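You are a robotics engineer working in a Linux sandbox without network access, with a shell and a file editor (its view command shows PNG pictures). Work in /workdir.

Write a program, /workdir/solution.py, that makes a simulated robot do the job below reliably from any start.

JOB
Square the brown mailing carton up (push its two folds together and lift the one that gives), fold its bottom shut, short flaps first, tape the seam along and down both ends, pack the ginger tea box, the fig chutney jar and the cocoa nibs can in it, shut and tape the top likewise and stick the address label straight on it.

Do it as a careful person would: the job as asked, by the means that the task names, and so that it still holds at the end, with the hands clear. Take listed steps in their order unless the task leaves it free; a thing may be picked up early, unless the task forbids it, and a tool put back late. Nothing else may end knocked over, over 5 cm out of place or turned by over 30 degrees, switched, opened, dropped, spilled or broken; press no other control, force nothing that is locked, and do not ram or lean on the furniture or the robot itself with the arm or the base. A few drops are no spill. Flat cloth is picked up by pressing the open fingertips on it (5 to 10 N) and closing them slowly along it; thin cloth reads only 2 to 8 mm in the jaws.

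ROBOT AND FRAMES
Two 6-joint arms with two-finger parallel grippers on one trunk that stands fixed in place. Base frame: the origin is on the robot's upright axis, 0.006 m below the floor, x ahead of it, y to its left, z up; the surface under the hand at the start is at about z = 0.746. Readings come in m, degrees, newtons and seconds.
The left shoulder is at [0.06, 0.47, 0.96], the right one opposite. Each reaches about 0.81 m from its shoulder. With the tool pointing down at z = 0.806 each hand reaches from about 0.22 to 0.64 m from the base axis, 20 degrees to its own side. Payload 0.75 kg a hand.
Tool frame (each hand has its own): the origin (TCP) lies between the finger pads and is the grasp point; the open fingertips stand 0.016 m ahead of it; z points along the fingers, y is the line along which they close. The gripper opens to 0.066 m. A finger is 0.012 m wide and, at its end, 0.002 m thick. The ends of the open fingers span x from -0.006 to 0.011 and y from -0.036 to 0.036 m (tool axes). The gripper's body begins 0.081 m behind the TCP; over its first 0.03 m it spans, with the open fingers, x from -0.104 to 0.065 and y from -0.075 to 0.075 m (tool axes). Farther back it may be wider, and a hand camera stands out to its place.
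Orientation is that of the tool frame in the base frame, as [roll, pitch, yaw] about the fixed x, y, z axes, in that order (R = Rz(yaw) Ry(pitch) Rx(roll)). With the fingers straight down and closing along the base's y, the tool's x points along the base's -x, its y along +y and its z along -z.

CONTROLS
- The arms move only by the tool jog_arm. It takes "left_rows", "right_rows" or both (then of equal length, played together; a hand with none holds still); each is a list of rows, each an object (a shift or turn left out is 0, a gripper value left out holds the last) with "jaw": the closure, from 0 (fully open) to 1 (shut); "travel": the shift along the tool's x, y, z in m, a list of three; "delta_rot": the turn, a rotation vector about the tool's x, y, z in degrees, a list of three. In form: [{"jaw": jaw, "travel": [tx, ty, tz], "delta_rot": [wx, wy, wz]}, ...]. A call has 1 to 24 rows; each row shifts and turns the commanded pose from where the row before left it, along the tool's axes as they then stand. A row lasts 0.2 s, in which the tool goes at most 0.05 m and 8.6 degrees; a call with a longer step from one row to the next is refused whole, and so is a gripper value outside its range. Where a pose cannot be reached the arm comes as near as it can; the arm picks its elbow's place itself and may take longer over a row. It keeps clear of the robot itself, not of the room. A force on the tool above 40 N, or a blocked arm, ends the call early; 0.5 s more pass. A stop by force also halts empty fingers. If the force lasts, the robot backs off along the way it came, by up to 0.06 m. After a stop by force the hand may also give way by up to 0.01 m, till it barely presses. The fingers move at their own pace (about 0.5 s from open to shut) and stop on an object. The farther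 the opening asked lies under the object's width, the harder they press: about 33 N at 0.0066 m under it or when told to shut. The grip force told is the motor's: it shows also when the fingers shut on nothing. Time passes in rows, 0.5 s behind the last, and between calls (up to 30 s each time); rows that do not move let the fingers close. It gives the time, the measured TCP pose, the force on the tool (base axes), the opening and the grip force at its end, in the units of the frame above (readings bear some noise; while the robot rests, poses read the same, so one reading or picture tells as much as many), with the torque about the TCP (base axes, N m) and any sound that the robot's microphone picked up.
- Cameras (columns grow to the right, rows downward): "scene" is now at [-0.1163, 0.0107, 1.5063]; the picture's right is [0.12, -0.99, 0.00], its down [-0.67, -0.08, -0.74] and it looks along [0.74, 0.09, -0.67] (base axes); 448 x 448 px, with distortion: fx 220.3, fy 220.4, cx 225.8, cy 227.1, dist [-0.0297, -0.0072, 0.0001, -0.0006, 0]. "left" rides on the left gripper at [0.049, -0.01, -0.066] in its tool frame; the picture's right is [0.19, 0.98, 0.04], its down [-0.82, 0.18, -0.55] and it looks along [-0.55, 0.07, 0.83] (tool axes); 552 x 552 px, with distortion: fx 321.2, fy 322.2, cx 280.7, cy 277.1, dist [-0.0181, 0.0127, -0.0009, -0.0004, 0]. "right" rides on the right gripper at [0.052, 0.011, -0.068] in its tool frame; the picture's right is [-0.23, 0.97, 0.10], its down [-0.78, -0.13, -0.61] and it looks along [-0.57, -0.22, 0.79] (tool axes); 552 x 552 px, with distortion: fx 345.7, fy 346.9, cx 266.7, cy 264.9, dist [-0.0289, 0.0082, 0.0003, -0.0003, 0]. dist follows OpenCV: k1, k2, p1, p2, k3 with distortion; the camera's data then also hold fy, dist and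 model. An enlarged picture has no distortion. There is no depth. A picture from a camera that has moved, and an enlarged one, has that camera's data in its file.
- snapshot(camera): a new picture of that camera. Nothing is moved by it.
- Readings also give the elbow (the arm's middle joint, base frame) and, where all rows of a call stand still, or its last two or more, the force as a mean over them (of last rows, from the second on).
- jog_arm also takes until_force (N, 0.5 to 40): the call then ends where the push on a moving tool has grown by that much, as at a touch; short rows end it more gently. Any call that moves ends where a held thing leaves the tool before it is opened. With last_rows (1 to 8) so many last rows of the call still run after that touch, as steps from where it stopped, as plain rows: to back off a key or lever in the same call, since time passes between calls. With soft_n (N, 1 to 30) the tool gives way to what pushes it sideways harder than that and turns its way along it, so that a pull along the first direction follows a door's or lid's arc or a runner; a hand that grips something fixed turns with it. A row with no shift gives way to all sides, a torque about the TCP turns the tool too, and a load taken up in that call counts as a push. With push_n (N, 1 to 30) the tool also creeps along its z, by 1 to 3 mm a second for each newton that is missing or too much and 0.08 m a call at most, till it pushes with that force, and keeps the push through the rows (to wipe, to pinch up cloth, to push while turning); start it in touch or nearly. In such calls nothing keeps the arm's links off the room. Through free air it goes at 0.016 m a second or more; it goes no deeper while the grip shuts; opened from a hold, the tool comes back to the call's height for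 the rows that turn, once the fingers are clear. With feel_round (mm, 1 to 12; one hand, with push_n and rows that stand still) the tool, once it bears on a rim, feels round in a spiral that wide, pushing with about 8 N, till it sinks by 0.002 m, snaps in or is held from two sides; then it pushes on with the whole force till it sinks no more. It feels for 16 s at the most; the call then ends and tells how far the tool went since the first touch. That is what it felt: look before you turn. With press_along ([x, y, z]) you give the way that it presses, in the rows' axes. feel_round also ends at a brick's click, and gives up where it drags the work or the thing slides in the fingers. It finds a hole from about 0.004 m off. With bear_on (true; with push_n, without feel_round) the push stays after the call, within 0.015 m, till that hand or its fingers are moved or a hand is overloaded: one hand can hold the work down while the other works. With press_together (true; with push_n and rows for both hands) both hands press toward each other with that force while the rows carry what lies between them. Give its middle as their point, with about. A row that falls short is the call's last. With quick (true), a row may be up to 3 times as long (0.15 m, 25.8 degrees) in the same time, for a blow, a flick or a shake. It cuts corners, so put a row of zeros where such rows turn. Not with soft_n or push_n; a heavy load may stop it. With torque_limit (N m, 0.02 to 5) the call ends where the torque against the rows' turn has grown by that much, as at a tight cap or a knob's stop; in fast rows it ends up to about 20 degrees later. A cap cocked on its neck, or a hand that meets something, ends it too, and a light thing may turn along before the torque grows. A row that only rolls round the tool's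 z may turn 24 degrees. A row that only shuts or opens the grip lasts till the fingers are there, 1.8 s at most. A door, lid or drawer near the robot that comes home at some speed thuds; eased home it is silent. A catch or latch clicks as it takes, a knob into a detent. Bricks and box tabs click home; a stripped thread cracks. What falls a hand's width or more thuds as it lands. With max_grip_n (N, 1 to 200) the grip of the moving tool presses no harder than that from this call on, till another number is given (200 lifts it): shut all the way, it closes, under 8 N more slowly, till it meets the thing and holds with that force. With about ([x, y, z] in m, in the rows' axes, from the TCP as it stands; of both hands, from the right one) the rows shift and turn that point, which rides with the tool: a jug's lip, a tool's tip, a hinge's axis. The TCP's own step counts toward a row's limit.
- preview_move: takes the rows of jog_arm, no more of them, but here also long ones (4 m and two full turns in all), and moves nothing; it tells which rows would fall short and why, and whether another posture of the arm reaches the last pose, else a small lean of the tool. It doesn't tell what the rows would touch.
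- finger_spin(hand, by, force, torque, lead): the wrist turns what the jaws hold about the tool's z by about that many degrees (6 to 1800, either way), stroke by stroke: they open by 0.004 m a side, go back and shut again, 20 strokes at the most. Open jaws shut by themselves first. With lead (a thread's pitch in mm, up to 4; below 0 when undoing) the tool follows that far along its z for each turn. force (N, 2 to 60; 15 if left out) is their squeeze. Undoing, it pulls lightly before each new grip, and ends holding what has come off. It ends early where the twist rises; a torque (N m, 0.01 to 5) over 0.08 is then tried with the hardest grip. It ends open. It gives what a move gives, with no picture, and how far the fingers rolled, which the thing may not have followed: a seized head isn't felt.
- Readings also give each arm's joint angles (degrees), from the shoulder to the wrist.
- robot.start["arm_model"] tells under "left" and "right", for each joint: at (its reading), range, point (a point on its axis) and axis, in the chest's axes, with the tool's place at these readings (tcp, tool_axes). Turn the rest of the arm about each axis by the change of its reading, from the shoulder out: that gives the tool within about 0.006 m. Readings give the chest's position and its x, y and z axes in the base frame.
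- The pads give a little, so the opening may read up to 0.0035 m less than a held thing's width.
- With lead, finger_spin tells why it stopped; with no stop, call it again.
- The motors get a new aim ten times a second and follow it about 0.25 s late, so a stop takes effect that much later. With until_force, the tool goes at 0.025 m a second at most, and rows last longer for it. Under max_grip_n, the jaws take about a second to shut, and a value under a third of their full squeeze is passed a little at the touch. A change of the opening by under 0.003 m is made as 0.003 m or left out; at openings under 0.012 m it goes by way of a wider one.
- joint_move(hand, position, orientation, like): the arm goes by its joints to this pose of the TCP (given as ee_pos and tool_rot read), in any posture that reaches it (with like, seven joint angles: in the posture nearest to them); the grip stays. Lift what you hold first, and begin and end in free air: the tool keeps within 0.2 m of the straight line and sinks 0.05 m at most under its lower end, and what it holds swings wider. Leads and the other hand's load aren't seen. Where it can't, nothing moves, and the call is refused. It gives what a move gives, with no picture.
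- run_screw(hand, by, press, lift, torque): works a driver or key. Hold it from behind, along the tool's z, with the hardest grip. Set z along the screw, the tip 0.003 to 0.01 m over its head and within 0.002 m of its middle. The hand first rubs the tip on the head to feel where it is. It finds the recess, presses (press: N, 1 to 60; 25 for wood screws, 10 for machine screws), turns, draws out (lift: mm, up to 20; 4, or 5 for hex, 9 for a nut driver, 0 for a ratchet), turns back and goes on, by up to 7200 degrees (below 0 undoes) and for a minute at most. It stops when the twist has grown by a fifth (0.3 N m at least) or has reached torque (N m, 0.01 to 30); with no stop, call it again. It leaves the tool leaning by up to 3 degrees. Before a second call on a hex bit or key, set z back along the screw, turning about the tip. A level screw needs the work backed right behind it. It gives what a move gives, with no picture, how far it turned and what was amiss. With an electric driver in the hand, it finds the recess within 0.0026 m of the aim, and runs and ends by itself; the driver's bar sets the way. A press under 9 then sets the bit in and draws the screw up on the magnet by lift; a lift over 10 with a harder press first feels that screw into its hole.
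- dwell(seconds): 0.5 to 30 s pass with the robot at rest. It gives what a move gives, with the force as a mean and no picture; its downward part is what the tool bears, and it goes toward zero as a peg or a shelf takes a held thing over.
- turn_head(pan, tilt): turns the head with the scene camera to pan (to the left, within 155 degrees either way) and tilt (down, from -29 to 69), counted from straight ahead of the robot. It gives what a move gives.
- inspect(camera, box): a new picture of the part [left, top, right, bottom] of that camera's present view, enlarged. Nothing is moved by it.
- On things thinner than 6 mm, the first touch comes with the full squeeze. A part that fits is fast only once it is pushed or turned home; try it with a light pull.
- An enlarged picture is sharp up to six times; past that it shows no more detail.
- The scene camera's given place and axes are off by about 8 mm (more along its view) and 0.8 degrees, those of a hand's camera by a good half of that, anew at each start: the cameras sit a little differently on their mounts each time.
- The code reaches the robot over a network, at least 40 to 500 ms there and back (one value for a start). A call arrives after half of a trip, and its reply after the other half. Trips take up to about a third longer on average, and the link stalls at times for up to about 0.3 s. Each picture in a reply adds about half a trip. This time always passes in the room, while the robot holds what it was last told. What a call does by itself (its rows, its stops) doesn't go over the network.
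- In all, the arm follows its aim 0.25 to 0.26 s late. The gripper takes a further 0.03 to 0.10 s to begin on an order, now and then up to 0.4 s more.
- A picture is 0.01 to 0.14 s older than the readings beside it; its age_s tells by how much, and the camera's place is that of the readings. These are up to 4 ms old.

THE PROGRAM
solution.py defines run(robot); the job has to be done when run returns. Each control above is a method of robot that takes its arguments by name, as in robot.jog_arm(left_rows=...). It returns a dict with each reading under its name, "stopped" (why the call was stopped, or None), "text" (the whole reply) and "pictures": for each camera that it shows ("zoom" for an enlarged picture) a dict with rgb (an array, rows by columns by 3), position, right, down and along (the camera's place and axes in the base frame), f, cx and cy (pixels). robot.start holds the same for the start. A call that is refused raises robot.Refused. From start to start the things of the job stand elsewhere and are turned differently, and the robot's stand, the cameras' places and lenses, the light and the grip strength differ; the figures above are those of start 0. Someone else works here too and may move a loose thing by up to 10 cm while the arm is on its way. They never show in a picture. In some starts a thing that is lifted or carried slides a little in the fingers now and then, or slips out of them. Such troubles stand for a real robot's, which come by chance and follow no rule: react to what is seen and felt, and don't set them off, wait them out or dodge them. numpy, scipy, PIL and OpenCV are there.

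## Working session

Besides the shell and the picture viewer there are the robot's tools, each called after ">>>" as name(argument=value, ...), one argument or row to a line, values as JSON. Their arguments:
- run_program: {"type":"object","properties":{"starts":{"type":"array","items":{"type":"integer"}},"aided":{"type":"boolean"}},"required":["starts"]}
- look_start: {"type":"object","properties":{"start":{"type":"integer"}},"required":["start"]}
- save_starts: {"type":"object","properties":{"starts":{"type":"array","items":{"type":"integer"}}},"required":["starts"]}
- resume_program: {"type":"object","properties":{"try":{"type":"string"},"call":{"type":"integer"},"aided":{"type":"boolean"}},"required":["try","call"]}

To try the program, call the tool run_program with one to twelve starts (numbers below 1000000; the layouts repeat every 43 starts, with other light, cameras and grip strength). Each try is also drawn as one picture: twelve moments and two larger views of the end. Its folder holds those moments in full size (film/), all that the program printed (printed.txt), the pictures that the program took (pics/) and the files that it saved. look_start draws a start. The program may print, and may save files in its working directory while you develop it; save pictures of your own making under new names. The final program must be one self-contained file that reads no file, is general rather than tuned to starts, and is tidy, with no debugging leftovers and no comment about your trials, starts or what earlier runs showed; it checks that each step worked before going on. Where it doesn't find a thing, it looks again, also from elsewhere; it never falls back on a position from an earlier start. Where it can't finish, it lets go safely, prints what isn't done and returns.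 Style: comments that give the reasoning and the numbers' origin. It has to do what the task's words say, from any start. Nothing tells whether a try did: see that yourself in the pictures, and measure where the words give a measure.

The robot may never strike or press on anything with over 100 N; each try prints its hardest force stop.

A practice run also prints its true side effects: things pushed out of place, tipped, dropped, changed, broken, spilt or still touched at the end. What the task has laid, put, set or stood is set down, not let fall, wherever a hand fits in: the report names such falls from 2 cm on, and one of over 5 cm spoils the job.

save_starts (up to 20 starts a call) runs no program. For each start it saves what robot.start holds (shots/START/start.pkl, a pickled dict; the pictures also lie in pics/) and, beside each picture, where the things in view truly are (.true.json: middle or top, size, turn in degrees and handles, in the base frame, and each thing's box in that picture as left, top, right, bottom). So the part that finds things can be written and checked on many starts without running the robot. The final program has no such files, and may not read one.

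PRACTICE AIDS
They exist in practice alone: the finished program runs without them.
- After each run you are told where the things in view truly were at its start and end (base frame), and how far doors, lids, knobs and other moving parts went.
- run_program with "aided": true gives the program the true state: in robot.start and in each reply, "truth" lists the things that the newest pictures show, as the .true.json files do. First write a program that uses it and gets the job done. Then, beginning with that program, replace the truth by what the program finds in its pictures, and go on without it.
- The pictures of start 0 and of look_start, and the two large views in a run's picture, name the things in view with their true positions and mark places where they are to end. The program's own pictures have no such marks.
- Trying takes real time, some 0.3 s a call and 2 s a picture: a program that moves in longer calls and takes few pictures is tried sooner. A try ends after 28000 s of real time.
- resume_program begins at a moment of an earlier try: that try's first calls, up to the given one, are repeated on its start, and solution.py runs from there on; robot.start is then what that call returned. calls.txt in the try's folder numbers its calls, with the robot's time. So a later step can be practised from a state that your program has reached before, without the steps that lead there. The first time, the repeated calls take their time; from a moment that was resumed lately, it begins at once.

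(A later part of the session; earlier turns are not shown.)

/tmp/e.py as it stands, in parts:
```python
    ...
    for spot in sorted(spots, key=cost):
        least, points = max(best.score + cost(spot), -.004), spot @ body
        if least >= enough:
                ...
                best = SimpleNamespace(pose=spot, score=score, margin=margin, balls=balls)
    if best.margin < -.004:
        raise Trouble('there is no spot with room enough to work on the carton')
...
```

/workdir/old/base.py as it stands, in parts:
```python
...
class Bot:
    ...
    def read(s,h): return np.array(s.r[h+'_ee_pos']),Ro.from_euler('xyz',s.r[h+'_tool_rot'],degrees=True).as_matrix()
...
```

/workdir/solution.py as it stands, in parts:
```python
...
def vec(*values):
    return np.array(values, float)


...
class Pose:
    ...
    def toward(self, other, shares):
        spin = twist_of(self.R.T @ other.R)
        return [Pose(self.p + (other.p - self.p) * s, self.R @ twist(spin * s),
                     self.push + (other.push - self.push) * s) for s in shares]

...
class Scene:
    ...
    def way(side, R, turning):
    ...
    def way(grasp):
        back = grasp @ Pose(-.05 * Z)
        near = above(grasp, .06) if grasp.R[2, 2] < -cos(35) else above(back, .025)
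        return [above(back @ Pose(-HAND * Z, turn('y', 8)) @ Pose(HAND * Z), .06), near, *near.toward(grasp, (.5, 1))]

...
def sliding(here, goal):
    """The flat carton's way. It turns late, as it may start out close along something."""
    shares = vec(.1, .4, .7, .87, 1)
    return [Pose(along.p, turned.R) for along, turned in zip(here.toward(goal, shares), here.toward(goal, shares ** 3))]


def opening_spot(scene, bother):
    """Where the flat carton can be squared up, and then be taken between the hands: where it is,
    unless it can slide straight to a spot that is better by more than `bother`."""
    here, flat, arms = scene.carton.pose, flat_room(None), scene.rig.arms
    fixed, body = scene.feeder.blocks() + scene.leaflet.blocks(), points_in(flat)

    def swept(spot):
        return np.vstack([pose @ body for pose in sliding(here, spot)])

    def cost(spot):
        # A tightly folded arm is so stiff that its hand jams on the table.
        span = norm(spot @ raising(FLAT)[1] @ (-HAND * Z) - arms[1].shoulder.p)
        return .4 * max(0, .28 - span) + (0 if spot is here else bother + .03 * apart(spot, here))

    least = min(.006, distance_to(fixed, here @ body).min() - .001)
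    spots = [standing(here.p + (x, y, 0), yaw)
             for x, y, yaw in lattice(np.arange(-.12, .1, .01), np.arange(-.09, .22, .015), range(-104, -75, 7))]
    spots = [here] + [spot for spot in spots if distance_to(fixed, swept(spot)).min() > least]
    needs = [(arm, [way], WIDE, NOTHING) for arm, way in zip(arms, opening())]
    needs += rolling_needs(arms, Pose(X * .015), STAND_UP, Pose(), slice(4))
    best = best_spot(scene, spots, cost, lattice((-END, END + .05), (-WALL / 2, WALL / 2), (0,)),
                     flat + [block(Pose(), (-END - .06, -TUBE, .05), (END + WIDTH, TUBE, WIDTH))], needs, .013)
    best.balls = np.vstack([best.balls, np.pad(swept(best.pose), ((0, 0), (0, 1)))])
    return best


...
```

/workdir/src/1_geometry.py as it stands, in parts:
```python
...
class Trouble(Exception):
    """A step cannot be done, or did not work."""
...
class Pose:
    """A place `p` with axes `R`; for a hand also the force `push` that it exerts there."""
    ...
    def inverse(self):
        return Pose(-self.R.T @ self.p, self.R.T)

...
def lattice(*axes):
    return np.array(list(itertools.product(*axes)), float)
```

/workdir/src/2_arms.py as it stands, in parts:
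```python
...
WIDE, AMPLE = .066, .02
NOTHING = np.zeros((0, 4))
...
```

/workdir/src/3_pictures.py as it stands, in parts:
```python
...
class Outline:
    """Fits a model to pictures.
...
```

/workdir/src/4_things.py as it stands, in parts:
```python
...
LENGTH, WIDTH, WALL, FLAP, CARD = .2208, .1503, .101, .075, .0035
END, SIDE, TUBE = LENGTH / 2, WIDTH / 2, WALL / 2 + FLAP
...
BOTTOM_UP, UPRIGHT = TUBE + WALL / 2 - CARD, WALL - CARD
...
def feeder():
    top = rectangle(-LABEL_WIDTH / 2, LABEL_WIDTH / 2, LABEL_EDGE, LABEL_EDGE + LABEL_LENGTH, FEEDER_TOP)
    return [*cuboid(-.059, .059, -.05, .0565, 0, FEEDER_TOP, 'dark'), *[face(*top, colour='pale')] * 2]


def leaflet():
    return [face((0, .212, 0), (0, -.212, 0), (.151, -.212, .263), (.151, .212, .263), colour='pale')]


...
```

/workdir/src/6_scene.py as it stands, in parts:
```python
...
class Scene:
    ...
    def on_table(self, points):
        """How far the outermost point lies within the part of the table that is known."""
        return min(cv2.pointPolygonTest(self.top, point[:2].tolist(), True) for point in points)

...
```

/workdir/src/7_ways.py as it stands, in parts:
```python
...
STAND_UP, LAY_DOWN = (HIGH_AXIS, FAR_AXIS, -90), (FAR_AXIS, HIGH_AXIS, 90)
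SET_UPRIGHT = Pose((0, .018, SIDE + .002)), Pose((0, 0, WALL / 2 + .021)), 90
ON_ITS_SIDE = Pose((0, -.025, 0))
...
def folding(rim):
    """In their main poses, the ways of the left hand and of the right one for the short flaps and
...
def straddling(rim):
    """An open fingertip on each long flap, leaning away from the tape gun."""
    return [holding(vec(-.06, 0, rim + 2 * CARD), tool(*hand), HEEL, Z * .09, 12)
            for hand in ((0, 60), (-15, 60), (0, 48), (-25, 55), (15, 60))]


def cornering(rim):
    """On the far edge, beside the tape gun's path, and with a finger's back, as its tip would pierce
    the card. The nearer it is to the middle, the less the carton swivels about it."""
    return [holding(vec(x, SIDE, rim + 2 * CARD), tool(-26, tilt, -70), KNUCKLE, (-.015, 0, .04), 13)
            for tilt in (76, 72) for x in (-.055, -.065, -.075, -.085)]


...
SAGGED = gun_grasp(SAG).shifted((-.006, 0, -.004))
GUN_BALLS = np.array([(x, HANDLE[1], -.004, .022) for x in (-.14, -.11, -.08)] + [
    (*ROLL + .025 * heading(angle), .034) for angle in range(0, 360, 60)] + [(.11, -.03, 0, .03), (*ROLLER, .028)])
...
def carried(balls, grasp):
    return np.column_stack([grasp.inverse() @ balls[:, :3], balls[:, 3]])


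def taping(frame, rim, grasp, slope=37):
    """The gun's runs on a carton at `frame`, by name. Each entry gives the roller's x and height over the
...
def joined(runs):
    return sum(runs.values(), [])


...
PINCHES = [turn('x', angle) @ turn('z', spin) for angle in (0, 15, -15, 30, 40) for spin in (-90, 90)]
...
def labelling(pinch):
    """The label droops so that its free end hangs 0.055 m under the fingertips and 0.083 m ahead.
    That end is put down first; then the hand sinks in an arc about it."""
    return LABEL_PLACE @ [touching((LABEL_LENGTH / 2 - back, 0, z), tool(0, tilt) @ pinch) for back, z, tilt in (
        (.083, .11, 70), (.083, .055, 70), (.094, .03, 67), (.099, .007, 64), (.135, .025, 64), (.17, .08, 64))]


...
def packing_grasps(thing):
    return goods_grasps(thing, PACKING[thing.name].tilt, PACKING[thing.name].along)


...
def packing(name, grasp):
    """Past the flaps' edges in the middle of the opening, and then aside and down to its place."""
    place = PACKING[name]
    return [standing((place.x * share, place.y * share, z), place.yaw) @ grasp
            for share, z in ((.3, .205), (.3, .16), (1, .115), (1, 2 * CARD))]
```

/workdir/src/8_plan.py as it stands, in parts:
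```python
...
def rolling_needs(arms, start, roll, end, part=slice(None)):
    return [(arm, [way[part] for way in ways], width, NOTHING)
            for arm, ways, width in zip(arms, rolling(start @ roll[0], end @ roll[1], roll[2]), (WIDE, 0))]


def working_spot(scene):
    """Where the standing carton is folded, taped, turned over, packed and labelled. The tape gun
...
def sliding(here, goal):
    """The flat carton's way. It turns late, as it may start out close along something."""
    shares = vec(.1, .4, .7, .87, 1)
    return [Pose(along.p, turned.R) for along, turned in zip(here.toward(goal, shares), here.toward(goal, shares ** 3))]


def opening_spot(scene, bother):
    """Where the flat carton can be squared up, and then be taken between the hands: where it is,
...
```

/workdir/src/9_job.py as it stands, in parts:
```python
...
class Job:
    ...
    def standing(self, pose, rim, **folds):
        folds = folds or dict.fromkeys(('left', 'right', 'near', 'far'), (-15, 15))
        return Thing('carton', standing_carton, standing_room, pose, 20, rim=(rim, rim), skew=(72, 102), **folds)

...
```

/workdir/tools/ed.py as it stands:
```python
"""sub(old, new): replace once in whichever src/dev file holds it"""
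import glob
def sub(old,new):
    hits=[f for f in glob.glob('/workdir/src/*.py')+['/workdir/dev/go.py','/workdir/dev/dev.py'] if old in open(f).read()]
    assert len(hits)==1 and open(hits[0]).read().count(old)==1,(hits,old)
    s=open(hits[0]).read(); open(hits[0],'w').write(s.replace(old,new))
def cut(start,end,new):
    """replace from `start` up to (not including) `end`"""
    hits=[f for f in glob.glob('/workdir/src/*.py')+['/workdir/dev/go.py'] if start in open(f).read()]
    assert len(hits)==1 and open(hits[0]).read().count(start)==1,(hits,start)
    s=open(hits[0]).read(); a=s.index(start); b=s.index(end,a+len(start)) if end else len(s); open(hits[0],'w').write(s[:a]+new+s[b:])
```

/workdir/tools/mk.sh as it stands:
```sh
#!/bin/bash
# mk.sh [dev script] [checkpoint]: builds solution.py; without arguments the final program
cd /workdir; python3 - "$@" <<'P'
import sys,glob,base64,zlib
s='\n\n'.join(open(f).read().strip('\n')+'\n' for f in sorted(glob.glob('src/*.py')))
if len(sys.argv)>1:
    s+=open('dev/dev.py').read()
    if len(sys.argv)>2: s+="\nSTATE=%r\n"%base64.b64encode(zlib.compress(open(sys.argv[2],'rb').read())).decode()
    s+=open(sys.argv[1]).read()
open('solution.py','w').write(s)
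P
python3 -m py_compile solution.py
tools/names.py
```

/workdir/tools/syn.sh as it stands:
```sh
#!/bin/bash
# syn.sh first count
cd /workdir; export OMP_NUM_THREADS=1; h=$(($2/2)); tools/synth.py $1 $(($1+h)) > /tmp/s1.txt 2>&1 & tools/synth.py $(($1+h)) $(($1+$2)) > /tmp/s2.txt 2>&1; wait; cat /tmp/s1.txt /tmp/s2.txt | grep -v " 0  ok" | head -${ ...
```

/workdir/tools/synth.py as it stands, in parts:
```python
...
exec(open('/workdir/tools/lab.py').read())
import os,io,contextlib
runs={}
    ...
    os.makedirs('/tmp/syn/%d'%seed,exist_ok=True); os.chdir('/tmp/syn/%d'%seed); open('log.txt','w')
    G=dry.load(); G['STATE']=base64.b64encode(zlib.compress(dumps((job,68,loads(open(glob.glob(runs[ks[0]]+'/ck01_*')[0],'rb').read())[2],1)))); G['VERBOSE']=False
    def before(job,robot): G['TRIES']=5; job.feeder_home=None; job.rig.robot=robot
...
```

```bash
cd /workdir && sed -i 's/cost(spot), -.004)/cost(spot), -.005)/; s/best.margin < -.004/best.margin < -.005/' /tmp/e.py && cat >> /tmp/e.py <<'E'
cut('''    left, right = arms = scene.rig.arms
    grasp, needs = SAGGED, []''','''    # The gun may be laid aside''','''    def shutting(rim):
        return [(right, [joined(taping(Pose(), rim, SAGGED))], .022, carried(GUN_BALLS, SAGGED)),
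                (left, cornering(rim), 0, NOTHING), (left, straddling(rim), WIDE, NOTHING),
                *[(arm, ways, WIDE, NOTHING) for arm, ways in zip(arms * 2, folding(rim))]]

    left, right = arms = scene.rig.arms
    needs = shutting(BOTTOM_UP) + rolling_needs(arms, Pose(), STAND_UP, Pose(), slice(-5, None))
    needs += rolling_needs(arms, Pose(), LAY_DOWN, ON_ITS_SIDE) + rolling_needs(arms, ON_ITS_SIDE, SET_UPRIGHT, Pose())
    needs += [(right, packing(good.name, packing_grasps(good)[0]), WIDE, NOTHING) for good in scene.goods]
    later = shutting(UPRIGHT) + [(left, [labelling(PINCHES[0])], 0, NOTHING)]
    spots = [standing((x, y, scene.table), yaw) for x, y, yaw in
             lattice(np.arange(.305, .47, .015), np.arange(-.29, -.12, .0075), range(-88, -62, 2))]
''')
sub("(END, TUBE - .015, .18))], needs, AMPLE)","(END, TUBE - .015, .18))], needs, AMPLE, later)")
sub("lattice((-END, END + .05), (-WALL / 2, WALL / 2), (0,))","lattice((-END, END + .05), (-.06, .06), (0,))")
cut('''    trial, home = copy.copy(scene), scene.feeder.pose''','''def places_for''','''    trial, home, plans = copy.copy(scene), scene.feeder.pose, []
    trial.feeder = copy.deepcopy(scene.feeder)
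    for place in [home, home @ Pose(X * -.085), home @ Pose(X * -.17)]:
        trial.feeder.seen.pose = place
        if all(margin < -.002 for margin, _ in plans) and (place is home or scene.on_table([place.p]) > .03):
            with contextlib.suppress(Trouble):
                start, work = opening_spot(trial, .005), working_spot(trial)
                plans.append((min(start.margin, work.margin), SimpleNamespace(**vars(work), feeder=place)))
    if not plans:
        raise Trouble('there is no room on the table to work on the carton')
    return max(plans, key=lambda plan: plan[0])[1]


''')
sub("np.arange(-.6, .4, .02), (scene.table,)","np.arange(-.8, .4, .02), (scene.table,)")
sub('''        ways = {arm: [way + here.inverse() @ goal @ way for way in options] for arm, options in ways.items()}
''','''        path = here.inverse() @ sliding(here, goal)
        ways = {arm: [[high, low, *[spot @ low for spot in path], path[-1] @ high] for high, low in options]
                for arm, options in ways.items()}
''')
sub("Outline(table_sides, self.leaflet.pose, y=.15, yaw=14)","Outline(table_sides, self.leaflet.pose, y=.15, yaw=22)")
E
python3 /tmp/e.py && tools/mk.sh dev/go.py && export OMP_NUM_THREADS=1 && (tools/synth.py - 41 101 107 115 127 129 142 > /tmp/s1.txt 2>&1 & tools/synth.py - 42 112 140 141 > /tmp/s2.txt 2>&1; wait; cat /tmp/s1.txt /tmp/s2.txt); for k in 41 101 107 115 127 129 142 42 112; do echo $k; grep spot /tmp/syn/$k/log.txt | head -4; done
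```

```text
41 41 947s 0  ok
101 10 -0.53 0.29 3 942s 0  ok
107 3 -0.53 0.24 7 889s 0  ok
115 20 -0.53 0.24 10 872s 0  ok
127 16 -0.53 0.19 12 895s 0  ok
129 18 -0.53 0.31 12 962s 0  ok
142 0 -0.53 0.26 14 899s 0  ok
42 42 1014s 1 n=241 pack bring carry: no hand can move the ginger tea box ok
112 6 -0.39 0.29 -14 846s 0  ok
140 20 -0.35 0.28 -8 1171s 5 n=228 square_up make_room: the carton does not come to where it can be opened Stopped in 1 square the carton up the carton does not come to where it can be opened
141 12 -0.35 0.14 -10 40s 5 n=68 square_up make_room clear take_gun hover enter: the right hand has no room or no reach for its wa Stopped in 1 square the carton up the right hand has no room or no reach for its way
41
  spot (0.403 -0.046 -90) 0.013 ['fig'] 4s
  spot (0.410 -0.192 -70) 0.002 ['tap'] 8s
  spot (0.403 -0.046 -90) 0.013 ['fig'] 4s
  spot (0.403 -0.046 -90) 0.013 [] 0s
101
  spot (0.471 -0.174 -76) 0.013 ['gin', 'fig'] 3s
  spot (0.410 -0.192 -70) 0.002 ['gin'] 8s
  spot (0.471 -0.174 -76) 0.013 ['gin', 'fig'] 2s
  spot (0.443 -0.172 -76) 0.013 [] 0s
107
  spot (0.470 -0.103 -76) 0.013 ['gin', 'fig'] 2s
  spot (0.425 -0.185 -68) 0.001 ['gin'] 8s
  spot (0.470 -0.103 -76) 0.013 ['gin', 'fig'] 2s
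  spot (0.470 -0.103 -76) 0.013 [] 0s
115
  spot (0.466 -0.110 -83) 0.013 ['gin', 'fig'] 2s
  spot (0.410 -0.200 -72) -0.001 ['gin'] 7s
  spot (0.466 -0.110 -83) 0.013 ['gin', 'fig'] 2s
  spot (0.456 -0.111 -83) 0.013 [] 0s
127
  spot (0.471 -0.082 -97) 0.013 ['fig'] 3s
  spot (0.410 -0.162 -66) -0.003 ['gin'] 5s
  spot (0.501 -0.052 -97) 0.013 ['fig'] 3s
  spot (0.410 -0.162 -66) -0.003 ['gin'] 5s
129
  spot (0.475 -0.155 -76) 0.013 ['gin', 'fig'] 3s
  spot (0.425 -0.192 -70) 0.000 ['gin'] 6s
  spot (0.475 -0.155 -76) 0.013 ['gin', 'fig'] 3s
  spot (0.422 -0.137 -76) 0.013 [] 1s
142
  spot (0.431 -0.072 -76) 0.013 ['gin', 'fig'] 3s
  spot (0.425 -0.170 -66) -0.001 ['gin'] 6s
  spot (0.431 -0.072 -76) 0.013 ['gin', 'fig'] 3s
  spot (0.431 -0.072 -76) 0.013 [] 0s
42
  spot (0.329 -0.266 -83) -0.001 ['gin', 'coc', 'fig'] 1s
  spot (0.319 -0.236 -90) 0.012 ['gin', 'coc', 'fig'] 2s
  spot (0.350 -0.222 -76) 0.008 ['gin', 'coc', 'fig'] 14s
  spot (0.319 -0.236 -90) 0.012 [] 1s
112
  spot (0.328 -0.245 -90) 0.011 ['gin', 'coc', 'fig'] 1s
  spot (0.365 -0.192 -70) 0.005 ['gin', 'coc', 'fig'] 12s
  spot (0.328 -0.245 -90) 0.011 ['gin', 'coc', 'fig'] 1s
  spot (0.327 -0.257 -86) 0.008 [] 0s
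```

```bash
cd /workdir && grep -v "true tilt" /tmp/syn/140/log.txt | sed 's/moved.*//' | head -48 | cut -c1-110; grep -E "==|hand\)|TROU|spot|carry|pick" /tmp/syn/42/log.txt | sed 's/moved.*//' | cut -c1-110
```

```text
== 1 square the carton up n=68 t=0
  spot (0.319 -0.241 -90) 0.011 ['coc', 'fig', 'tap'] 1s
  spot (0.350 -0.222 -76) 0.009 ['gin', 'coc', 'fig'] 12s
  69 enter left 0.012 #0 [-70.  23.  84.   7.  69. 120.] ['draw_out', 'hover']
  113 look tea_box(hand) q1.00 (0.286 0.154 78) 
  116 enter right 0.008 #92 [-34.  18. 107.   0.  30.  -0.] ['carry', 'put_down']
  127 look can(hand) q1.00 (0.333 0.032 0) 
  130 enter right 0.010 #0 [-24. -10. 136.   0.  43.  -0.] ['carry', 'put_down']
  139 look jar(hand) q1.00 (0.285 -0.038 0) 
  spot (0.319 -0.241 -90) 0.011 ['coc', 'tap'] 1s
  165 gauge: roller 
  176 look can(hand) q1.00 (0.360 -0.600 -24) 
  spot (0.320 -0.245 -90) 0.011 [] 0s
  spot (0.325 -0.245 -90) 0.009 [] 0s
  spot (0.320 -0.246 -90) 0.011 [] 0s
  spot (0.324 -0.246 -90) 0.009 [] 0s
  spot (0.319 -0.247 -90) 0.010 [] 0s
  spot (0.324 -0.247 -90) 0.009 [] 0s
  spot (0.319 -0.248 -90) 0.010 [] 0s
  spot (0.324 -0.248 -90) 0.008 [] 0s
TROUBLE n=228 square_up make_room: the carton does not come to where it can be opened
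Trying again, as the carton does not come to where it can be opened.
  spot (0.319 -0.234 -90) 0.010 [] 0s
  spot (0.324 -0.249 -90) 0.008 [] 0s
  spot (0.318 -0.235 -90) 0.010 [] 0s
  spot (0.323 -0.250 -90) 0.007 [] 0s
  spot (0.318 -0.235 -90) 0.011 [] 0s
  spot (0.323 -0.236 -90) 0.008 [] 0s
  spot (0.318 -0.236 -90) 0.010 [] 0s
  spot (0.323 -0.237 -90) 0.008 [] 0s
  spot (0.318 -0.237 -90) 0.010 [] 0s
TROUBLE n=279 square_up make_room: the carton does not come to where it can be opened
Trying again, as the carton does not come to where it can be opened.
  spot (0.322 -0.238 -90) 0.009 [] 0s
  spot (0.317 -0.238 -90) 0.010 [] 0s
  spot (0.322 -0.239 -90) 0.010 [] 0s
  spot (0.317 -0.239 -90) 0.009 [] 0s
  spot (0.322 -0.240 -90) 0.011 [] 0s
  spot (0.317 -0.240 -90) 0.009 [] 0s
  spot (0.322 -0.241 -90) 0.011 [] 0s
  spot (0.316 -0.241 -90) 0.009 [] 0s
  spot (0.321 -0.242 -90) 0.012 [] 0s
TROUBLE n=330 square_up make_room: the carton does not come to where it can be opened
Trying again, as the carton does not come to where it can be opened.
  spot (0.326 -0.242 -90) 0.009 [] 0s
  spot (0.321 -0.243 -90) 0.012 [] 0s
  spot (0.326 -0.243 -90) 0.010 [] 0s
  spot (0.321 -0.244 -90) 0.011 [] 0s
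== 1 square the carton up n=68 t=0
  spot (0.329 -0.266 -83) -0.001 ['gin', 'coc', 'fig'] 1s
  spot (0.319 -0.236 -90) 0.012 ['gin', 'coc', 'fig'] 2s
  spot (0.350 -0.222 -76) 0.008 ['gin', 'coc', 'fig'] 14s
  69 enter right 0.008 #1 [ 59.  51.  40.   7.  85. 119.] ['pick', 'hover']
  73 look can(hand) q1.00 (0.346 0.019 -90) 
  82 enter left 0.008 #2 [-54.  23. 101. -30.  44.  97.] ['pick', 'hover']
  86 look tea_box(hand) q1.00 (0.259 0.007 -129) 
  96 enter right 0.010 #0 [ 57.  31.  74.   5.  68. 146.] ['pick', 'hover']
  100 look jar(hand) q1.00 (0.322 -0.054 -90) 
  spot (0.319 -0.236 -90) 0.012 [] 1s
  spot (0.324 -0.224 -90) 0.013 [] 0s
  spot (0.329 -0.229 -90) 0.013 [] 0s
  spot (0.329 -0.229 -90) 0.013 [] 0s
== 2 stand it up n=141 t=235
== 3 fold the bottom shut n=149 t=264
== 4 tape the bottom n=170 t=330
== 5 lay the carton down n=225 t=466
== 6 set it upright n=234 t=495
== 7 pack the ginger tea box n=241 t=513
TROUBLE n=241 pack bring carry: no hand can move the ginger tea box
  249 enter left -0.001 #4 [ -66.   40.   72.   26.   77. -136.] ['pick', 'hover']
  252 look tea_box(hand) q1.00 (0.380 0.100 61) 
  267 look tea_box(hand) q1.00 (0.300 -0.020 -118) 
== 8 pack the cocoa nibs can n=275 t=608
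  279 look can(hand) q1.00 (0.360 -0.680 26) 
== 9 pack the fig chutney jar n=288 t=641
  292 look jar(hand) q1.00 (0.460 -0.640 -23) 
== 10 fold the top shut n=302 t=681
== 11 tape the top n=323 t=748
== 12 stick the label on n=378 t=883
== 13 put the tape gun back n=411 t=1014
```

```bash
cd /workdir && cat > /tmp/e.py <<'E'
exec(open('/workdir/tools/ed.py').read())
cut('''    """The flat carton's way. It turns late''','def opening_spot','''    """The flat carton's way. It turns about its left fold, and late, as it may start out close along something."""
    shares, fold = vec(.1, .4, .7, .87, 1), Pose(-END * X)
    stretches = [(here @ fold).toward(goal @ fold, done) for done in (shares, shares ** 3)]
    return [Pose(along.p, turned.R) @ fold.inverse() for along, turned in zip(*stretches)]


''')
E
python3 /tmp/e.py; sed -i "s|G=dry.load(); G\['STATE'\]|G=dry.load(SOL); G['STATE']|; s|^import os,io,contextlib|import os,io,contextlib,shutil; SOL='/tmp/synsol%d.py'%os.getpid(); shutil.copy('/workdir/solution.py',SOL)|" tools/synth.py; tools/mk.sh dev/go.py && export OMP_NUM_THREADS=1 && (tools/synth.py - 140 23 26 12 > /tmp/s1.txt 2>&1 & tools/synth.py - 42 6 13 25 22 > /tmp/s2.txt 2>&1; wait; cat /tmp/s1.txt /tmp/s2.txt); for k in 140 23 26 12 42 6 13 25 22; do echo $k $(grep spot /tmp/syn/$k/log.txt | cut -c8-32); done
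```

```text
140 20 -0.35 0.28 -8 2857s 5 n=504 tape persist return_gun lay_gun put_down enter: the right hand has no room or no reach for its w Stopped in 11 tape the top the right hand has no room or no reach for its way
23 23 851s 0  ok
26 26 873s 0  ok
12 12 850s 0  ok
42 42 1013s 1 n=241 pack bring carry: no hand can move the ginger tea box ok
6 6 898s 0  ok
13 13 912s 0  ok
25 25 1034s 0  ok
22 22 869s 0  ok
140 (0.319 -0.241 -90) 0.011 (0.350 -0.222 -76) 0.009 (0.319 -0.241 -90) 0.011 (0.320 -0.245 -90) 0.011 (0.320 -0.245 -90) 0.011
23 (0.394 -0.224 -76) 0.013 (0.335 -0.230 -78) 0.007 (0.394 -0.224 -76) 0.013 (0.366 -0.221 -83) 0.013 (0.368 -0.231 -76) 0.013 (0.368 -0.231 -76) 0.013
26 (0.378 -0.227 -76) 0.013 (0.350 -0.222 -76) 0.008 (0.378 -0.227 -76) 0.013 (0.376 -0.223 -76) 0.013 (0.386 -0.215 -76) 0.013 (0.386 -0.215 -76) 0.013
12 (0.338 -0.225 -90) 0.013 (0.350 -0.222 -76) 0.009 (0.338 -0.225 -90) 0.013 (0.329 -0.222 -90) 0.013 (0.329 -0.211 -90) 0.013 (0.329 -0.211 -90) 0.013
42 (0.329 -0.266 -83) -0.001 (0.319 -0.236 -90) 0.012 (0.350 -0.222 -76) 0.008 (0.319 -0.236 -90) 0.012 (0.324 -0.224 -90) 0.013 (0.329 -0.229 -90) 0.013 (0.329 -0.229 -90) 0.013
6 (0.347 -0.238 -83) 0.013 (0.305 -0.237 -84) 0.001 (0.347 -0.238 -83) 0.013 (0.344 -0.236 -83) 0.013 (0.344 -0.236 -83) 0.013
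13 (0.357 -0.136 -83) 0.013 (0.350 -0.222 -76) 0.008 (0.357 -0.136 -83) 0.013 (0.359 -0.139 -83) 0.013 (0.359 -0.139 -83) 0.013
25 (0.308 -0.129 -90) 0.001 (0.320 -0.230 -80) 0.004 (0.308 -0.129 -90) 0.001 (0.310 -0.124 -90) 0.001 (0.310 -0.124 -90) 0.001
22 (0.387 -0.204 -90) 0.013 (0.380 -0.192 -70) 0.004 (0.387 -0.204 -90) 0.013 (0.382 -0.206 -90) 0.013 (0.374 -0.225 -83) 0.013 (0.374 -0.225 -83) 0.013
```

```bash
cd /workdir && (tools/syn.sh 150 130 40 > /tmp/synout.txt 2>&1 &) ; sleep 5; echo started
```

```text
started
```

>>> run_program(
  starts=[41,42,84,85,131,155],
  aided=true,
)

```text
start 41: the simulator could not run this start; take another

start 42: the simulator could not run this start; take another

start 84: the simulator could not run this start; take another

start 85: the simulator could not run this start; take another

start 131: the simulator could not run this start; take another

start 155: the simulator could not run this start; take another
```

```bash
cd /workdir; ls -d runs/12[5-9]*; ls runs/126_start41 2>/dev/null | head; df -h /workdir /tmp | cat; du -sh runs; free -m; cat /tmp/s1.txt /tmp/s2.txt | wc -l
```

```text
runs/125_start40
runs/125_start41
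runs/125_start42
Filesystem      Size  Used Avail Use% Mounted on
/dev/vda        252G   17G   65G  21% /
/dev/vda        252G   17G   65G  21% /
12G	runs
               total        used        free      shared  buff/cache   available
Mem:            3984         800        2646          13         822        3183
Swap:              0           0           0
2
```

>>> run_program(
  starts=[170,171,213,214,174,198],
  aided=true,
)

```text
start 170: the program ran to its end; ended at 1312 s after 569 calls; force stops 0; side effects: none; picture: runs/127_start170/film.png
truly, at the start (base frame, m): brown mailing carton middle [0.487, -0.046, 0.746], turned -77.0 degrees; ginger tea box middle [0.319, 0.234, 0.772], turned 13.0 degrees; brown mailing carton inside top [0.443, -0.056, 0.823], turned -77.0 degrees; fig chutney jar middle [0.449, 0.176, 0.777], turned -71.0 degrees; cocoa nibs can middle [0.41, 0.269, 0.778], turned -94.0 degrees; address label middle [0.536, 0.27, 0.819], turned -78.0 degrees; brown mailing carton left bottom flap middle [0.396, -0.031, 0.752], turned to 0.0 degrees (shut 90.0, open 0.0); brown mailing carton front bottom flap middle [0.4, -0.066, 0.746], turned to 0.0 degrees (shut 90.0, open 0.0); brown mailing carton left wall middle [0.478, -0.012, 0.752], turned to 2.0 degrees (shut 90.0, open 0.0); brown mailing carton back bottom flap middle [0.435, -0.212, 0.755], turned to 0.0 degrees (shut 90.0, open 0.0); brown mailing carton back wall middle [0.521, -0.192, 0.755], turned to 178.0 degrees (shut 90.0, open 0.0); brown mailing carton left top flap middle [0.561, 0.008, 0.752], turned to 0.0 degrees (shut 90.0, open 0.0); label feeder middle [0.562, 0.275, 0.782], turned -78.0 degrees; brown mailing carton front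 top flap middle [0.573, -0.025, 0.746], turned to 0.0 degrees (shut 90.0, open 0.0); brown mailing carton back top flap middle [0.608, -0.171, 0.755], turned to 0.0 degrees (shut 90.0, open 0.0)
truly, at the end (base frame, m): brown mailing carton middle [0.484, -0.154, 0.797], turned -67.0 degrees; ginger tea box middle [0.438, -0.202, 0.778], turned -170.0 degrees; fig chutney jar middle [0.362, -0.179, 0.783], turned 122.0 degrees; cocoa nibs can middle [0.413, -0.135, 0.785], turned -63.0 degrees; address label middle [0.396, -0.192, 0.849], turned -155.0 degrees; label feeder middle [0.562, 0.275, 0.782], turned -78.0 degrees
truly, parts that move: brown mailing carton left bottom flap turns from 90 (shut) to 0 (open) degrees: 0 at the start, 0 to 101.4 on the way, 89.7 at the end; brown mailing carton front bottom flap turns from 90 (shut) to 0 (open) degrees: 0 at the start, 0 to 90.9 on the way, 90 at the end; brown mailing carton left wall turns from 90 (shut) to 0 (open) degrees: 2 at the start, 2 to 130.7 on the way, 89.6 at the end; brown mailing carton back bottom flap turns from 90 (shut) to 0 (open) degrees: 0 at the start, 0 to 90.3 on the way, 90 at the end; brown mailing carton back wall turns from 90 (shut) to 0 (open) degrees: 178 at the start, 49.3 to 178 on the way, 90.4 at the end; brown mailing carton left top flap turns from 90 (shut) to 0 (open) degrees: 0 at the start, 0 to 98.5 on the way, 89.9 at the end; brown mailing carton front top flap turns from 90 (shut) to 0 (open) degrees: 0 at the start, -0.3 to 90.3 on the way, 90.2 at the end; brown mailing carton back top flap turns from 90 (shut) to 0 (open) degrees: 0 at the start, 0 to 90.9 on the way, 90.2 at the end
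TROUBLE n=99 square_up make_room clear bring carry pick grip: the jaws did not close on the fig chutney jar
Trying again, as the jaws did not close on the fig chutney jar.
The end

start 171: the program ran to its end; ended at 1433 s after 763 calls; force stops 0; side effects: none; picture: runs/127_start171/film.png
truly, at the start (base frame, m): brown mailing carton middle [0.329, -0.336, 0.734], turned -115.0 degrees; ginger tea box middle [0.254, 0.011, 0.763], turned -128.0 degrees; brown mailing carton inside top [0.288, -0.317, 0.811], turned -115.0 degrees; fig chutney jar middle [0.321, -0.049, 0.765], turned -81.0 degrees; cocoa nibs can middle [0.343, 0.024, 0.768], turned -85.0 degrees; address label middle [0.451, -0.024, 0.807], turned -105.0 degrees; label feeder middle [0.476, -0.031, 0.77], turned -105.0 degrees; brown mailing carton back top flap middle [0.347, -0.509, 0.743], turned to 0.0 degrees (shut 90.0, open 0.0); brown mailing carton back wall middle [0.266, -0.472, 0.743], turned to 178.0 degrees (shut 90.0, open 0.0); brown mailing carton front top flap middle [0.409, -0.373, 0.734], turned to 0.0 degrees (shut 90.0, open 0.0); brown mailing carton left top flap middle [0.421, -0.339, 0.74], turned to 0.0 degrees (shut 90.0, open 0.0); brown mailing carton left wall middle [0.343, -0.304, 0.74], turned to 2.0 degrees (shut 90.0, open 0.0); brown mailing carton back bottom flap middle [0.186, -0.435, 0.743], turned to 0.0 degrees (shut 90.0, open 0.0); brown mailing carton front bottom flap middle [0.248, -0.299, 0.734], turned to 0.0 degrees (shut 90.0, open 0.0); brown mailing carton left bottom flap middle [0.266, -0.269, 0.74], turned to 0.0 degrees (shut 90.0, open 0.0); carton leaflet middle [0.644, -0.397, 0.865], turned -93.0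 degrees
truly, at the end (base frame, m): brown mailing carton middle [0.235, -0.161, 0.734], turned -146.0 degrees; ginger tea box middle [0.394, 0.118, 0.763], turned 62.0 degrees; brown mailing carton inside top [0.21, -0.124, 0.811], turned -146.0 degrees; fig chutney jar middle [0.416, -0.74, 0.765], turned -28.0 degrees; cocoa nibs can middle [0.381, -0.643, 0.768], turned -143.0 degrees; address label middle [0.474, 0.062, 0.807], turned -105.0 degrees; brown mailing carton left wall middle [0.264, -0.141, 0.74], turned to 2.0 degrees (shut 90.0, open 0.0); brown mailing carton left top flap middle [0.311, -0.212, 0.74], turned to 0.0 degrees (shut 90.0, open 0.0); brown mailing carton left bottom flap middle [0.216, -0.071, 0.74], turned to 0.0 degrees (shut 90.0, open 0.0); brown mailing carton front top flap middle [0.284, -0.234, 0.734], turned to 0.0 degrees (shut 90.0, open 0.0); brown mailing carton front bottom flap middle [0.185, -0.087, 0.734], turned to 0.0 degrees (shut 90.0, open 0.0); label feeder middle [0.5, 0.055, 0.77], turned -105.0 degrees; brown mailing carton back wall middle [0.11, -0.245, 0.743], turned to 178.0 degrees (shut 90.0, open 0.0); brown mailing carton back top flap middle [0.16, -0.318, 0.743], turned to 0.0 degrees (shut 90.0, open 0.0); red tape gun middle [0.271, -0.741, 0.761], turned -64.0 degrees; carton leaflet middle [0.644, -0.397, 0.865], turned -93.0 degrees
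truly, parts that move: brown mailing carton back top flap turns from 90 (shut) to 0 (open) degrees: 0 at the start, 0 to 0 on the way, 0 at the end; brown mailing carton back wall turns from 90 (shut) to 0 (open) degrees: 178 at the start, 178 to 178 on the way, 178 at the end; brown mailing carton front top flap turns from 90 (shut) to 0 (open) degrees: 0 at the start, 0 to 0 on the way, 0 at the end; brown mailing carton left top flap turns from 90 (shut) to 0 (open) degrees: 0 at the start, 0 to 0 on the way, 0 at the end; brown mailing carton left wall turns from 90 (shut) to 0 (open) degrees: 2 at the start, 2 to 2.1 on the way, 2 at the end; brown mailing carton back bottom flap turns from 90 (shut) to 0 (open) degrees: 0 at the start, 0 to 0 on the way, 0 at the end; brown mailing carton front bottom flap turns from 90 (shut) to 0 (open) degrees: 0 at the start, 0 to 0 on the way, 0 at the end; brown mailing carton left bottom flap turns from 90 (shut) to 0 (open) degrees: 0 at the start, 0 to 0 on the way, 0 at the end
TROUBLE n=255 square_up make_room: the carton does not come to where it can be opened
Trying again, as the carton does not come to where it can be opened.
TROUBLE n=383 square_up make_room: the carton does not come to where it can be opened
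Trying again, as the carton does not come to where it can be opened.
TROUBLE n=513 square_up make_room: the carton does not come to where it can be opened
Trying again, as the carton does not come to where it can be opened.
TROUBLE n=645 square_up make_room: the carton does not come to where it can be opened
Trying again, as the carton does not come to where it can be opened.
TROUBLE n=763 square_up make_room drag enter_carton enter: the right hand has no room or no reach for its way
Stopped in 1 square the carton up the right hand has no room or no reach for its way

start 213: the program ran to its end; ended at 1380 s after 512 calls; force stops 0; side effects: none; picture: runs/127_start213/film.png
truly, at the start (base frame, m): brown mailing carton middle [0.487, -0.045, 0.746], turned -77.0 degrees; ginger tea box middle [0.319, 0.234, 0.772], turned 13.0 degrees; brown mailing carton inside top [0.443, -0.056, 0.823], turned -77.0 degrees; fig chutney jar middle [0.449, 0.176, 0.777], turned -71.0 degrees; cocoa nibs can middle [0.41, 0.269, 0.778], turned -94.0 degrees; address label middle [0.536, 0.27, 0.819], turned -78.0 degrees; brown mailing carton left bottom flap middle [0.396, -0.031, 0.752], turned to 0.0 degrees (shut 90.0, open 0.0); brown mailing carton front bottom flap middle [0.4, -0.066, 0.746], turned to 0.0 degrees (shut 90.0, open 0.0); brown mailing carton back bottom flap middle [0.435, -0.212, 0.755], turned to 0.0 degrees (shut 90.0, open 0.0); brown mailing carton left wall middle [0.478, -0.011, 0.752], turned to 2.0 degrees (shut 90.0, open 0.0); brown mailing carton back wall middle [0.521, -0.191, 0.755], turned to 178.0 degrees (shut 90.0, open 0.0); label feeder middle [0.562, 0.276, 0.782], turned -78.0 degrees; brown mailing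 carton left top flap middle [0.561, 0.008, 0.752], turned to 0.0 degrees (shut 90.0, open 0.0)
truly, at the end (base frame, m): brown mailing carton middle [0.476, -0.164, 0.796], turned -68.0 degrees; ginger tea box middle [0.433, -0.214, 0.778], turned -171.0 degrees; fig chutney jar middle [0.362, -0.191, 0.783], turned 120.0 degrees; cocoa nibs can middle [0.404, -0.148, 0.785], turned 117.0 degrees; address label middle [0.391, -0.209, 0.849], turned -156.0 degrees; label feeder middle [0.562, 0.276, 0.782], turned -78.0 degrees
truly, parts that move: brown mailing carton left bottom flap turns from 90 (shut) to 0 (open) degrees: 0 at the start, 0 to 95.3 on the way, 89.7 at the end; brown mailing carton front bottom flap turns from 90 (shut) to 0 (open) degrees: 0 at the start, 0 to 90.3 on the way, 90 at the end; brown mailing carton back bottom flap turns from 90 (shut) to 0 (open) degrees: 0 at the start, -0.5 to 90.3 on the way, 90 at the end; brown mailing carton left wall turns from 90 (shut) to 0 (open) degrees: 2 at the start, 2 to 128.5 on the way, 87.4 at the end; brown mailing carton back wall turns from 90 (shut) to 0 (open) degrees: 178 at the start, 51.5 to 178 on the way, 92.6 at the end; brown mailing carton left top flap turns from 90 (shut) to 0 (open) degrees: 0 at the start, 0 to 92.9 on the way, 89.9 at the end; brown mailing carton front top flap turns from 90 (shut) to 0 (open) degrees: 0 at the start, 0 to 90.3 on the way, 90.2 at the end; brown mailing carton back top flap turns from 90 (shut) to 0 (open) degrees: 0 at the start, -0.2 to 90.3 on the way, 90.2 at the end
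The end

start 214: the program ran to its end; ended at 912 s after 394 calls; force stops 0; side effects: parcel right is still touched; parcel left is still touched; picture: runs/127_start214/film.png
truly, at the start (base frame, m): brown mailing carton middle [0.329, -0.336, 0.734], turned -115.0 degrees; ginger tea box middle [0.254, 0.011, 0.763], turned -128.0 degrees; brown mailing carton inside top [0.288, -0.317, 0.811], turned -115.0 degrees; fig chutney jar middle [0.321, -0.049, 0.765], turned -81.0 degrees; cocoa nibs can middle [0.343, 0.024, 0.768], turned -85.0 degrees; address label middle [0.451, -0.024, 0.807], turned -105.0 degrees; label feeder middle [0.476, -0.031, 0.77], turned -105.0 degrees; brown mailing carton left wall middle [0.343, -0.304, 0.74], turned to 2.0 degrees (shut 90.0, open 0.0); brown mailing carton left bottom flap middle [0.266, -0.269, 0.74], turned to 0.0 degrees (shut 90.0, open 0.0); brown mailing carton front bottom flap middle [0.248, -0.299, 0.734], turned to 0.0 degrees (shut 90.0, open 0.0); brown mailing carton back wall middle [0.266, -0.472, 0.743], turned to 178.0 degrees (shut 90.0, open 0.0); brown mailing carton back bottom flap middle [0.186, -0.435, 0.743], turned to 0.0 degrees (shut 90.0, open 0.0); brown mailing carton left top flap middle [0.421, -0.339, 0.74], turned to 0.0 degrees (shut 90.0, open 0.0); brown mailing carton front top flap middle [0.409, -0.373, 0.734], turned to 0.0 degrees (shut 90.0, open 0.0); brown mailing carton back top flap middle [0.347, -0.509, 0.743], turned to 0.0 degrees (shut 90.0, open 0.0); carton leaflet middle [0.644, -0.397, 0.865], turned -93.0 degrees
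truly, at the end (base frame, m): brown mailing carton middle [0.321, -0.216, 0.758], turned -76.0 degrees; ginger tea box middle [0.383, 0.104, 0.763], turned 60.0 degrees; brown mailing carton inside top [0.279, -0.236, 0.833], turned -76.0 degrees; fig chutney jar middle [0.458, -0.636, 0.765], turned -14.0 degrees; cocoa nibs can middle [0.36, -0.676, 0.768], turned 120.0 degrees; address label middle [0.473, 0.06, 0.807], turned -104.0 degrees; brown mailing carton left wall middle [0.296, -0.118, 0.848], turned to 89.9 degrees (shut 90.0, open 0.0); brown mailing carton right wall middle [0.349, -0.333, 0.82], turned to 89.9 degrees (shut 90.0, open 0.0); brown mailing carton left bottom flap middle [0.259, -0.166, 0.843], turned to 89.7 degrees (shut 90.0, open 0.0); brown mailing carton right bottom flap middle [0.294, -0.308, 0.824], turned to 89.7 degrees (shut 90.0, open 0.0); brown mailing carton right top flap middle [0.431, -0.312, 0.821], turned to 1.4 degrees (shut 90.0, open 0.0); brown mailing carton left top flap middle [0.378, -0.098, 0.849], turned to 1.0 degrees (shut 90.0, open 0.0); brown mailing carton back bottom flap middle [0.274, -0.242, 0.872], turned to 90.1 degrees (shut 90.0, open 0.0); brown mailing carton front bottom flap middle [0.272, -0.233, 0.795], turned to 90.1 degrees (shut 90.0, open 0.0); brown mailing carton back wall middle [0.324, -0.235, 0.91], turned to 90.1 degrees (shut 90.0, open 0.0); brown mailing carton back top flap middle [0.41, -0.213, 0.91], turned to 1.4 degrees (shut 90.0, open 0.0)
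truly, parts that move: brown mailing carton left wall turns from 90 (shut) to 0 (open) degrees: 2 at the start, 2 to 134.9 on the way, 89.9 at the end; brown mailing carton left bottom flap turns from 90 (shut) to 0 (open) degrees: 0 at the start, 0 to 94.4 on the way, 89.7 at the end; brown mailing carton front bottom flap turns from 90 (shut) to 0 (open) degrees: 0 at the start, 0 to 90.6 on the way, 90.1 at the end; brown mailing carton back wall turns from 90 (shut) to 0 (open) degrees: 178 at the start, 45.1 to 178 on the way, 90.1 at the end; brown mailing carton back bottom flap turns from 90 (shut) to 0 (open) degrees: 0 at the start, 0 to 90.3 on the way, 90.1 at the end; brown mailing carton left top flap turns from 90 (shut) to 0 (open) degrees: 0 at the start, 0 to 3.2 on the way, 1 at the end; brown mailing carton front top flap turns from 90 (shut) to 0 (open) degrees: 0 at the start, 0 to 4.5 on the way, 0.5 at the end; brown mailing carton back top flap turns from 90 (shut) to 0 (open) degrees: 0 at the start, -0.1 to 2.3 on the way, 1.4 at the end
TROUBLE n=313 lay_down roll both trace _logged_play play: an arm could not follow its way
Trying again, as an arm could not follow its way.
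TROUBLE n=334 lay_down roll both trace _logged_play play: an arm could not follow its way
Trying again, as an arm could not follow its way.
TROUBLE n=353 lay_down roll both trace _logged_play play: an arm could not follow its way
Trying again, as an arm could not follow its way.
TROUBLE n=375 lay_down roll both trace _logged_play play: an arm could not follow its way
Trying again, as an arm could not follow its way.
TROUBLE n=393 lay_down roll both trace _logged_play play: an arm could not follow its way
Stopped in 5 lay the carton down an arm could not follow its way

start 174: the program ran to its end; ended at 865 s after 392 calls; force stops 1, the hardest at 40 N; side effects: parcel gun is still touched; picture: runs/127_start174/film.png
truly, at the start (base frame, m): brown mailing carton middle [0.313, -0.285, 0.749], turned -88.0 degrees; ginger tea box middle [0.279, 0.022, 0.778], turned 71.0 degrees; brown mailing carton inside top [0.269, -0.286, 0.825], turned -88.0 degrees; fig chutney jar middle [0.354, -0.038, 0.78], turned -92.0 degrees; cocoa nibs can middle [0.392, 0.022, 0.782], turned -105.0 degrees; address label middle [0.505, 0.017, 0.822], turned -119.0 degrees; label feeder middle [0.527, 0.004, 0.784], turned -119.0 degrees; brown mailing carton back wall middle [0.317, -0.435, 0.758], turned to 178.0 degrees (shut 90.0, open 0.0); brown mailing carton back bottom flap middle [0.229, -0.437, 0.758], turned to 0.0 degrees (shut 90.0, open 0.0); brown mailing carton back top flap middle [0.406, -0.433, 0.758], turned to 0.0 degrees (shut 90.0, open 0.0); brown mailing carton left top flap middle [0.397, -0.248, 0.755], turned to 0.0 degrees (shut 90.0, open 0.0); brown mailing carton left wall middle [0.312, -0.25, 0.755], turned to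 2.0 degrees (shut 90.0, open 0.0); brown mailing carton front bottom flap middle [0.224, -0.287, 0.749], turned to 0.0 degrees (shut 90.0, open 0.0); brown mailing carton front top flap middle [0.402, -0.283, 0.749], turned to 0.0 degrees (shut 90.0, open 0.0); brown mailing carton left bottom flap middle [0.227, -0.252, 0.755], turned to 0.0 degrees (shut 90.0, open 0.0); red tape gun middle [0.235, -0.655, 0.776], turned -14.0 degrees
truly, at the end (base frame, m): brown mailing carton middle [0.262, -0.237, 0.873], turned -74.0 degrees; ginger tea box middle [0.441, -0.634, 0.778], turned -24.0 degrees; brown mailing carton inside top [0.336, -0.216, 0.918], turned -74.0 degrees; fig chutney jar middle [0.433, -0.732, 0.78], turned -35.0 degrees; cocoa nibs can middle [0.246, -0.777, 0.782], turned 166.0 degrees; address label middle [0.505, 0.017, 0.822], turned -119.0 degrees; red tape gun middle [0.359, -0.543, 1.249], turned 105.0 degrees
truly, parts that move: brown mailing carton back wall turns from 90 (shut) to 0 (open) degrees: 178 at the start, 45.6 to 178 on the way, 91.1 at the end; brown mailing carton back bottom flap turns from 90 (shut) to 0 (open) degrees: 0 at the start, 0 to 90.3 on the way, 90.2 at the end; brown mailing carton back top flap turns from 90 (shut) to 0 (open) degrees: 0 at the start, -0.2 to 3 on the way, 0.2 at the end; brown mailing carton left top flap turns from 90 (shut) to 0 (open) degrees: 0 at the start, 0 to 0.1 on the way, 0.1 at the end; brown mailing carton left wall turns from 90 (shut) to 0 (open) degrees: 2 at the start, 2 to 134.4 on the way, 88.9 at the end; brown mailing carton front bottom flap turns from 90 (shut) to 0 (open) degrees: 0 at the start, 0 to 90.3 on the way, 90.2 at the end; brown mailing carton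 front top flap turns from 90 (shut) to 0 (open) degrees: 0 at the start, -0.1 to 4.2 on the way, 1.5 at the end; brown mailing carton left bottom flap turns from 90 (shut) to 0 (open) degrees: 0 at the start, 0 to 98.7 on the way, 89.9 at the end
TROUBLE n=91 square_up make_room clear bring carry pick hover enter: the right hand has no room or no reach for its way
Trying again, as the right hand has no room or no reach for its way.
TROUBLE n=195 square_up both trace _logged_play play: a move was stopped: stopped in row 4 (right hand): the force on the tool passed its limit at 40 N (the readings are from after the stop); the commanded pose is now the measured one
Trying again, as a move was stopped: stopped in row 4 (right hand): the force on the tool passed its limit at 40 N (the readings are from after the stop); the commanded pose is now the measured one.
Trying again, as the right hand has no room or no reach for its way.
Trying again, as the right hand is not free.
Trying again, as the right hand is not free.
Trying again, as the right hand is not free.
TROUBLE n=364 tape persist tidy clear bring carry pick hover enter travel travel: the right hand is not free
Trying again, as the right hand is not free.
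Trying again, as the right hand is not free.
Trying again, as the right hand is not free.
Trying again, as the right hand is not free.
Stopped in 4 tape the bottom the right hand is not free

start 198: the program ran to its end; ended at 1208 s after 522 calls; force stops 0; side effects: none; picture: runs/127_start198/film.png
truly, at the start (base frame, m): brown mailing carton middle [0.42, -0.346, 0.737], turned -65.0 degrees; ginger tea box middle [0.293, -0.07, 0.763], turned -97.0 degrees; brown mailing carton inside top [0.379, -0.365, 0.813], turned -65.0 degrees; fig chutney jar middle [0.38, -0.094, 0.768], turned -116.0 degrees; cocoa nibs can middle [0.391, -0.007, 0.773], turned -86.0 degrees; address label middle [0.55, -0.061, 0.81], turned -110.0 degrees; brown mailing carton front bottom flap middle [0.339, -0.383, 0.737], turned to 0.0 degrees (shut 90.0, open 0.0); brown mailing carton left bottom flap middle [0.328, -0.35, 0.743], turned to 0.0 degrees (shut 90.0, open 0.0); brown mailing carton back bottom flap middle [0.403, -0.519, 0.746], turned to 0.0 degrees (shut 90.0, open 0.0); brown mailing carton left wall middle [0.405, -0.314, 0.743], turned to 2.0 degrees (shut 90.0, open 0.0); brown mailing carton back wall middle [0.484, -0.481, 0.746], turned to 178.0 degrees (shut 90.0, open 0.0); brown mailing carton left top flap middle [0.481, -0.278, 0.743], turned to 0.0 degrees (shut 90.0, open 0.0); brown mailing carton front top flap middle [0.5, -0.308, 0.737], turned to 0.0 degrees (shut 90.0, open 0.0); red tape gun middle [0.339, -0.715, 0.764], turned 32.0 degrees; brown mailing carton back top flap middle [0.564, -0.443, 0.746], turned to 0.0 degrees (shut 90.0, open 0.0); label feeder middle [0.575, -0.069, 0.772], turned -110.0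 degrees
truly, at the end (base frame, m): ginger tea box middle [0.385, -0.245, 0.77], turned 4.0 degrees; fig chutney jar middle [0.312, -0.213, 0.773], turned 11.0 degrees; cocoa nibs can middle [0.361, -0.172, 0.78], turned -36.0 degrees; address label middle [0.341, -0.228, 0.84], turned -160.0 degrees; red tape gun middle [0.34, -0.718, 0.764], turned 27.0 degrees
truly, parts that move: brown mailing carton front bottom flap turns from 90 (shut) to 0 (open) degrees: 0 at the start, 0 to 90.3 on the way, 90 at the end; brown mailing carton left bottom flap turns from 90 (shut) to 0 (open) degrees: 0 at the start, 0 to 94.7 on the way, 89.7 at the end; brown mailing carton back bottom flap turns from 90 (shut) to 0 (open) degrees: 0 at the start, 0 to 90.3 on the way, 90 at the end; brown mailing carton left wall turns from 90 (shut) to 0 (open) degrees: 2 at the start, 2 to 128.7 on the way, 88.7 at the end; brown mailing carton back wall turns from 90 (shut) to 0 (open) degrees: 178 at the start, 51.3 to 178 on the way, 91.3 at the end; brown mailing carton left top flap turns from 90 (shut) to 0 (open) degrees: 0 at the start, 0 to 90 on the way, 89.9 at the end; brown mailing carton front top flap turns from 90 (shut) to 0 (open) degrees: 0 at the start, 0 to 90.3 on the way, 90.2 at the end; brown mailing carton back top flap turns from 90 (shut) to 0 (open) degrees: 0 at the start, -1.1 to 90.3 on the way, 90.2 at the end
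The end
```

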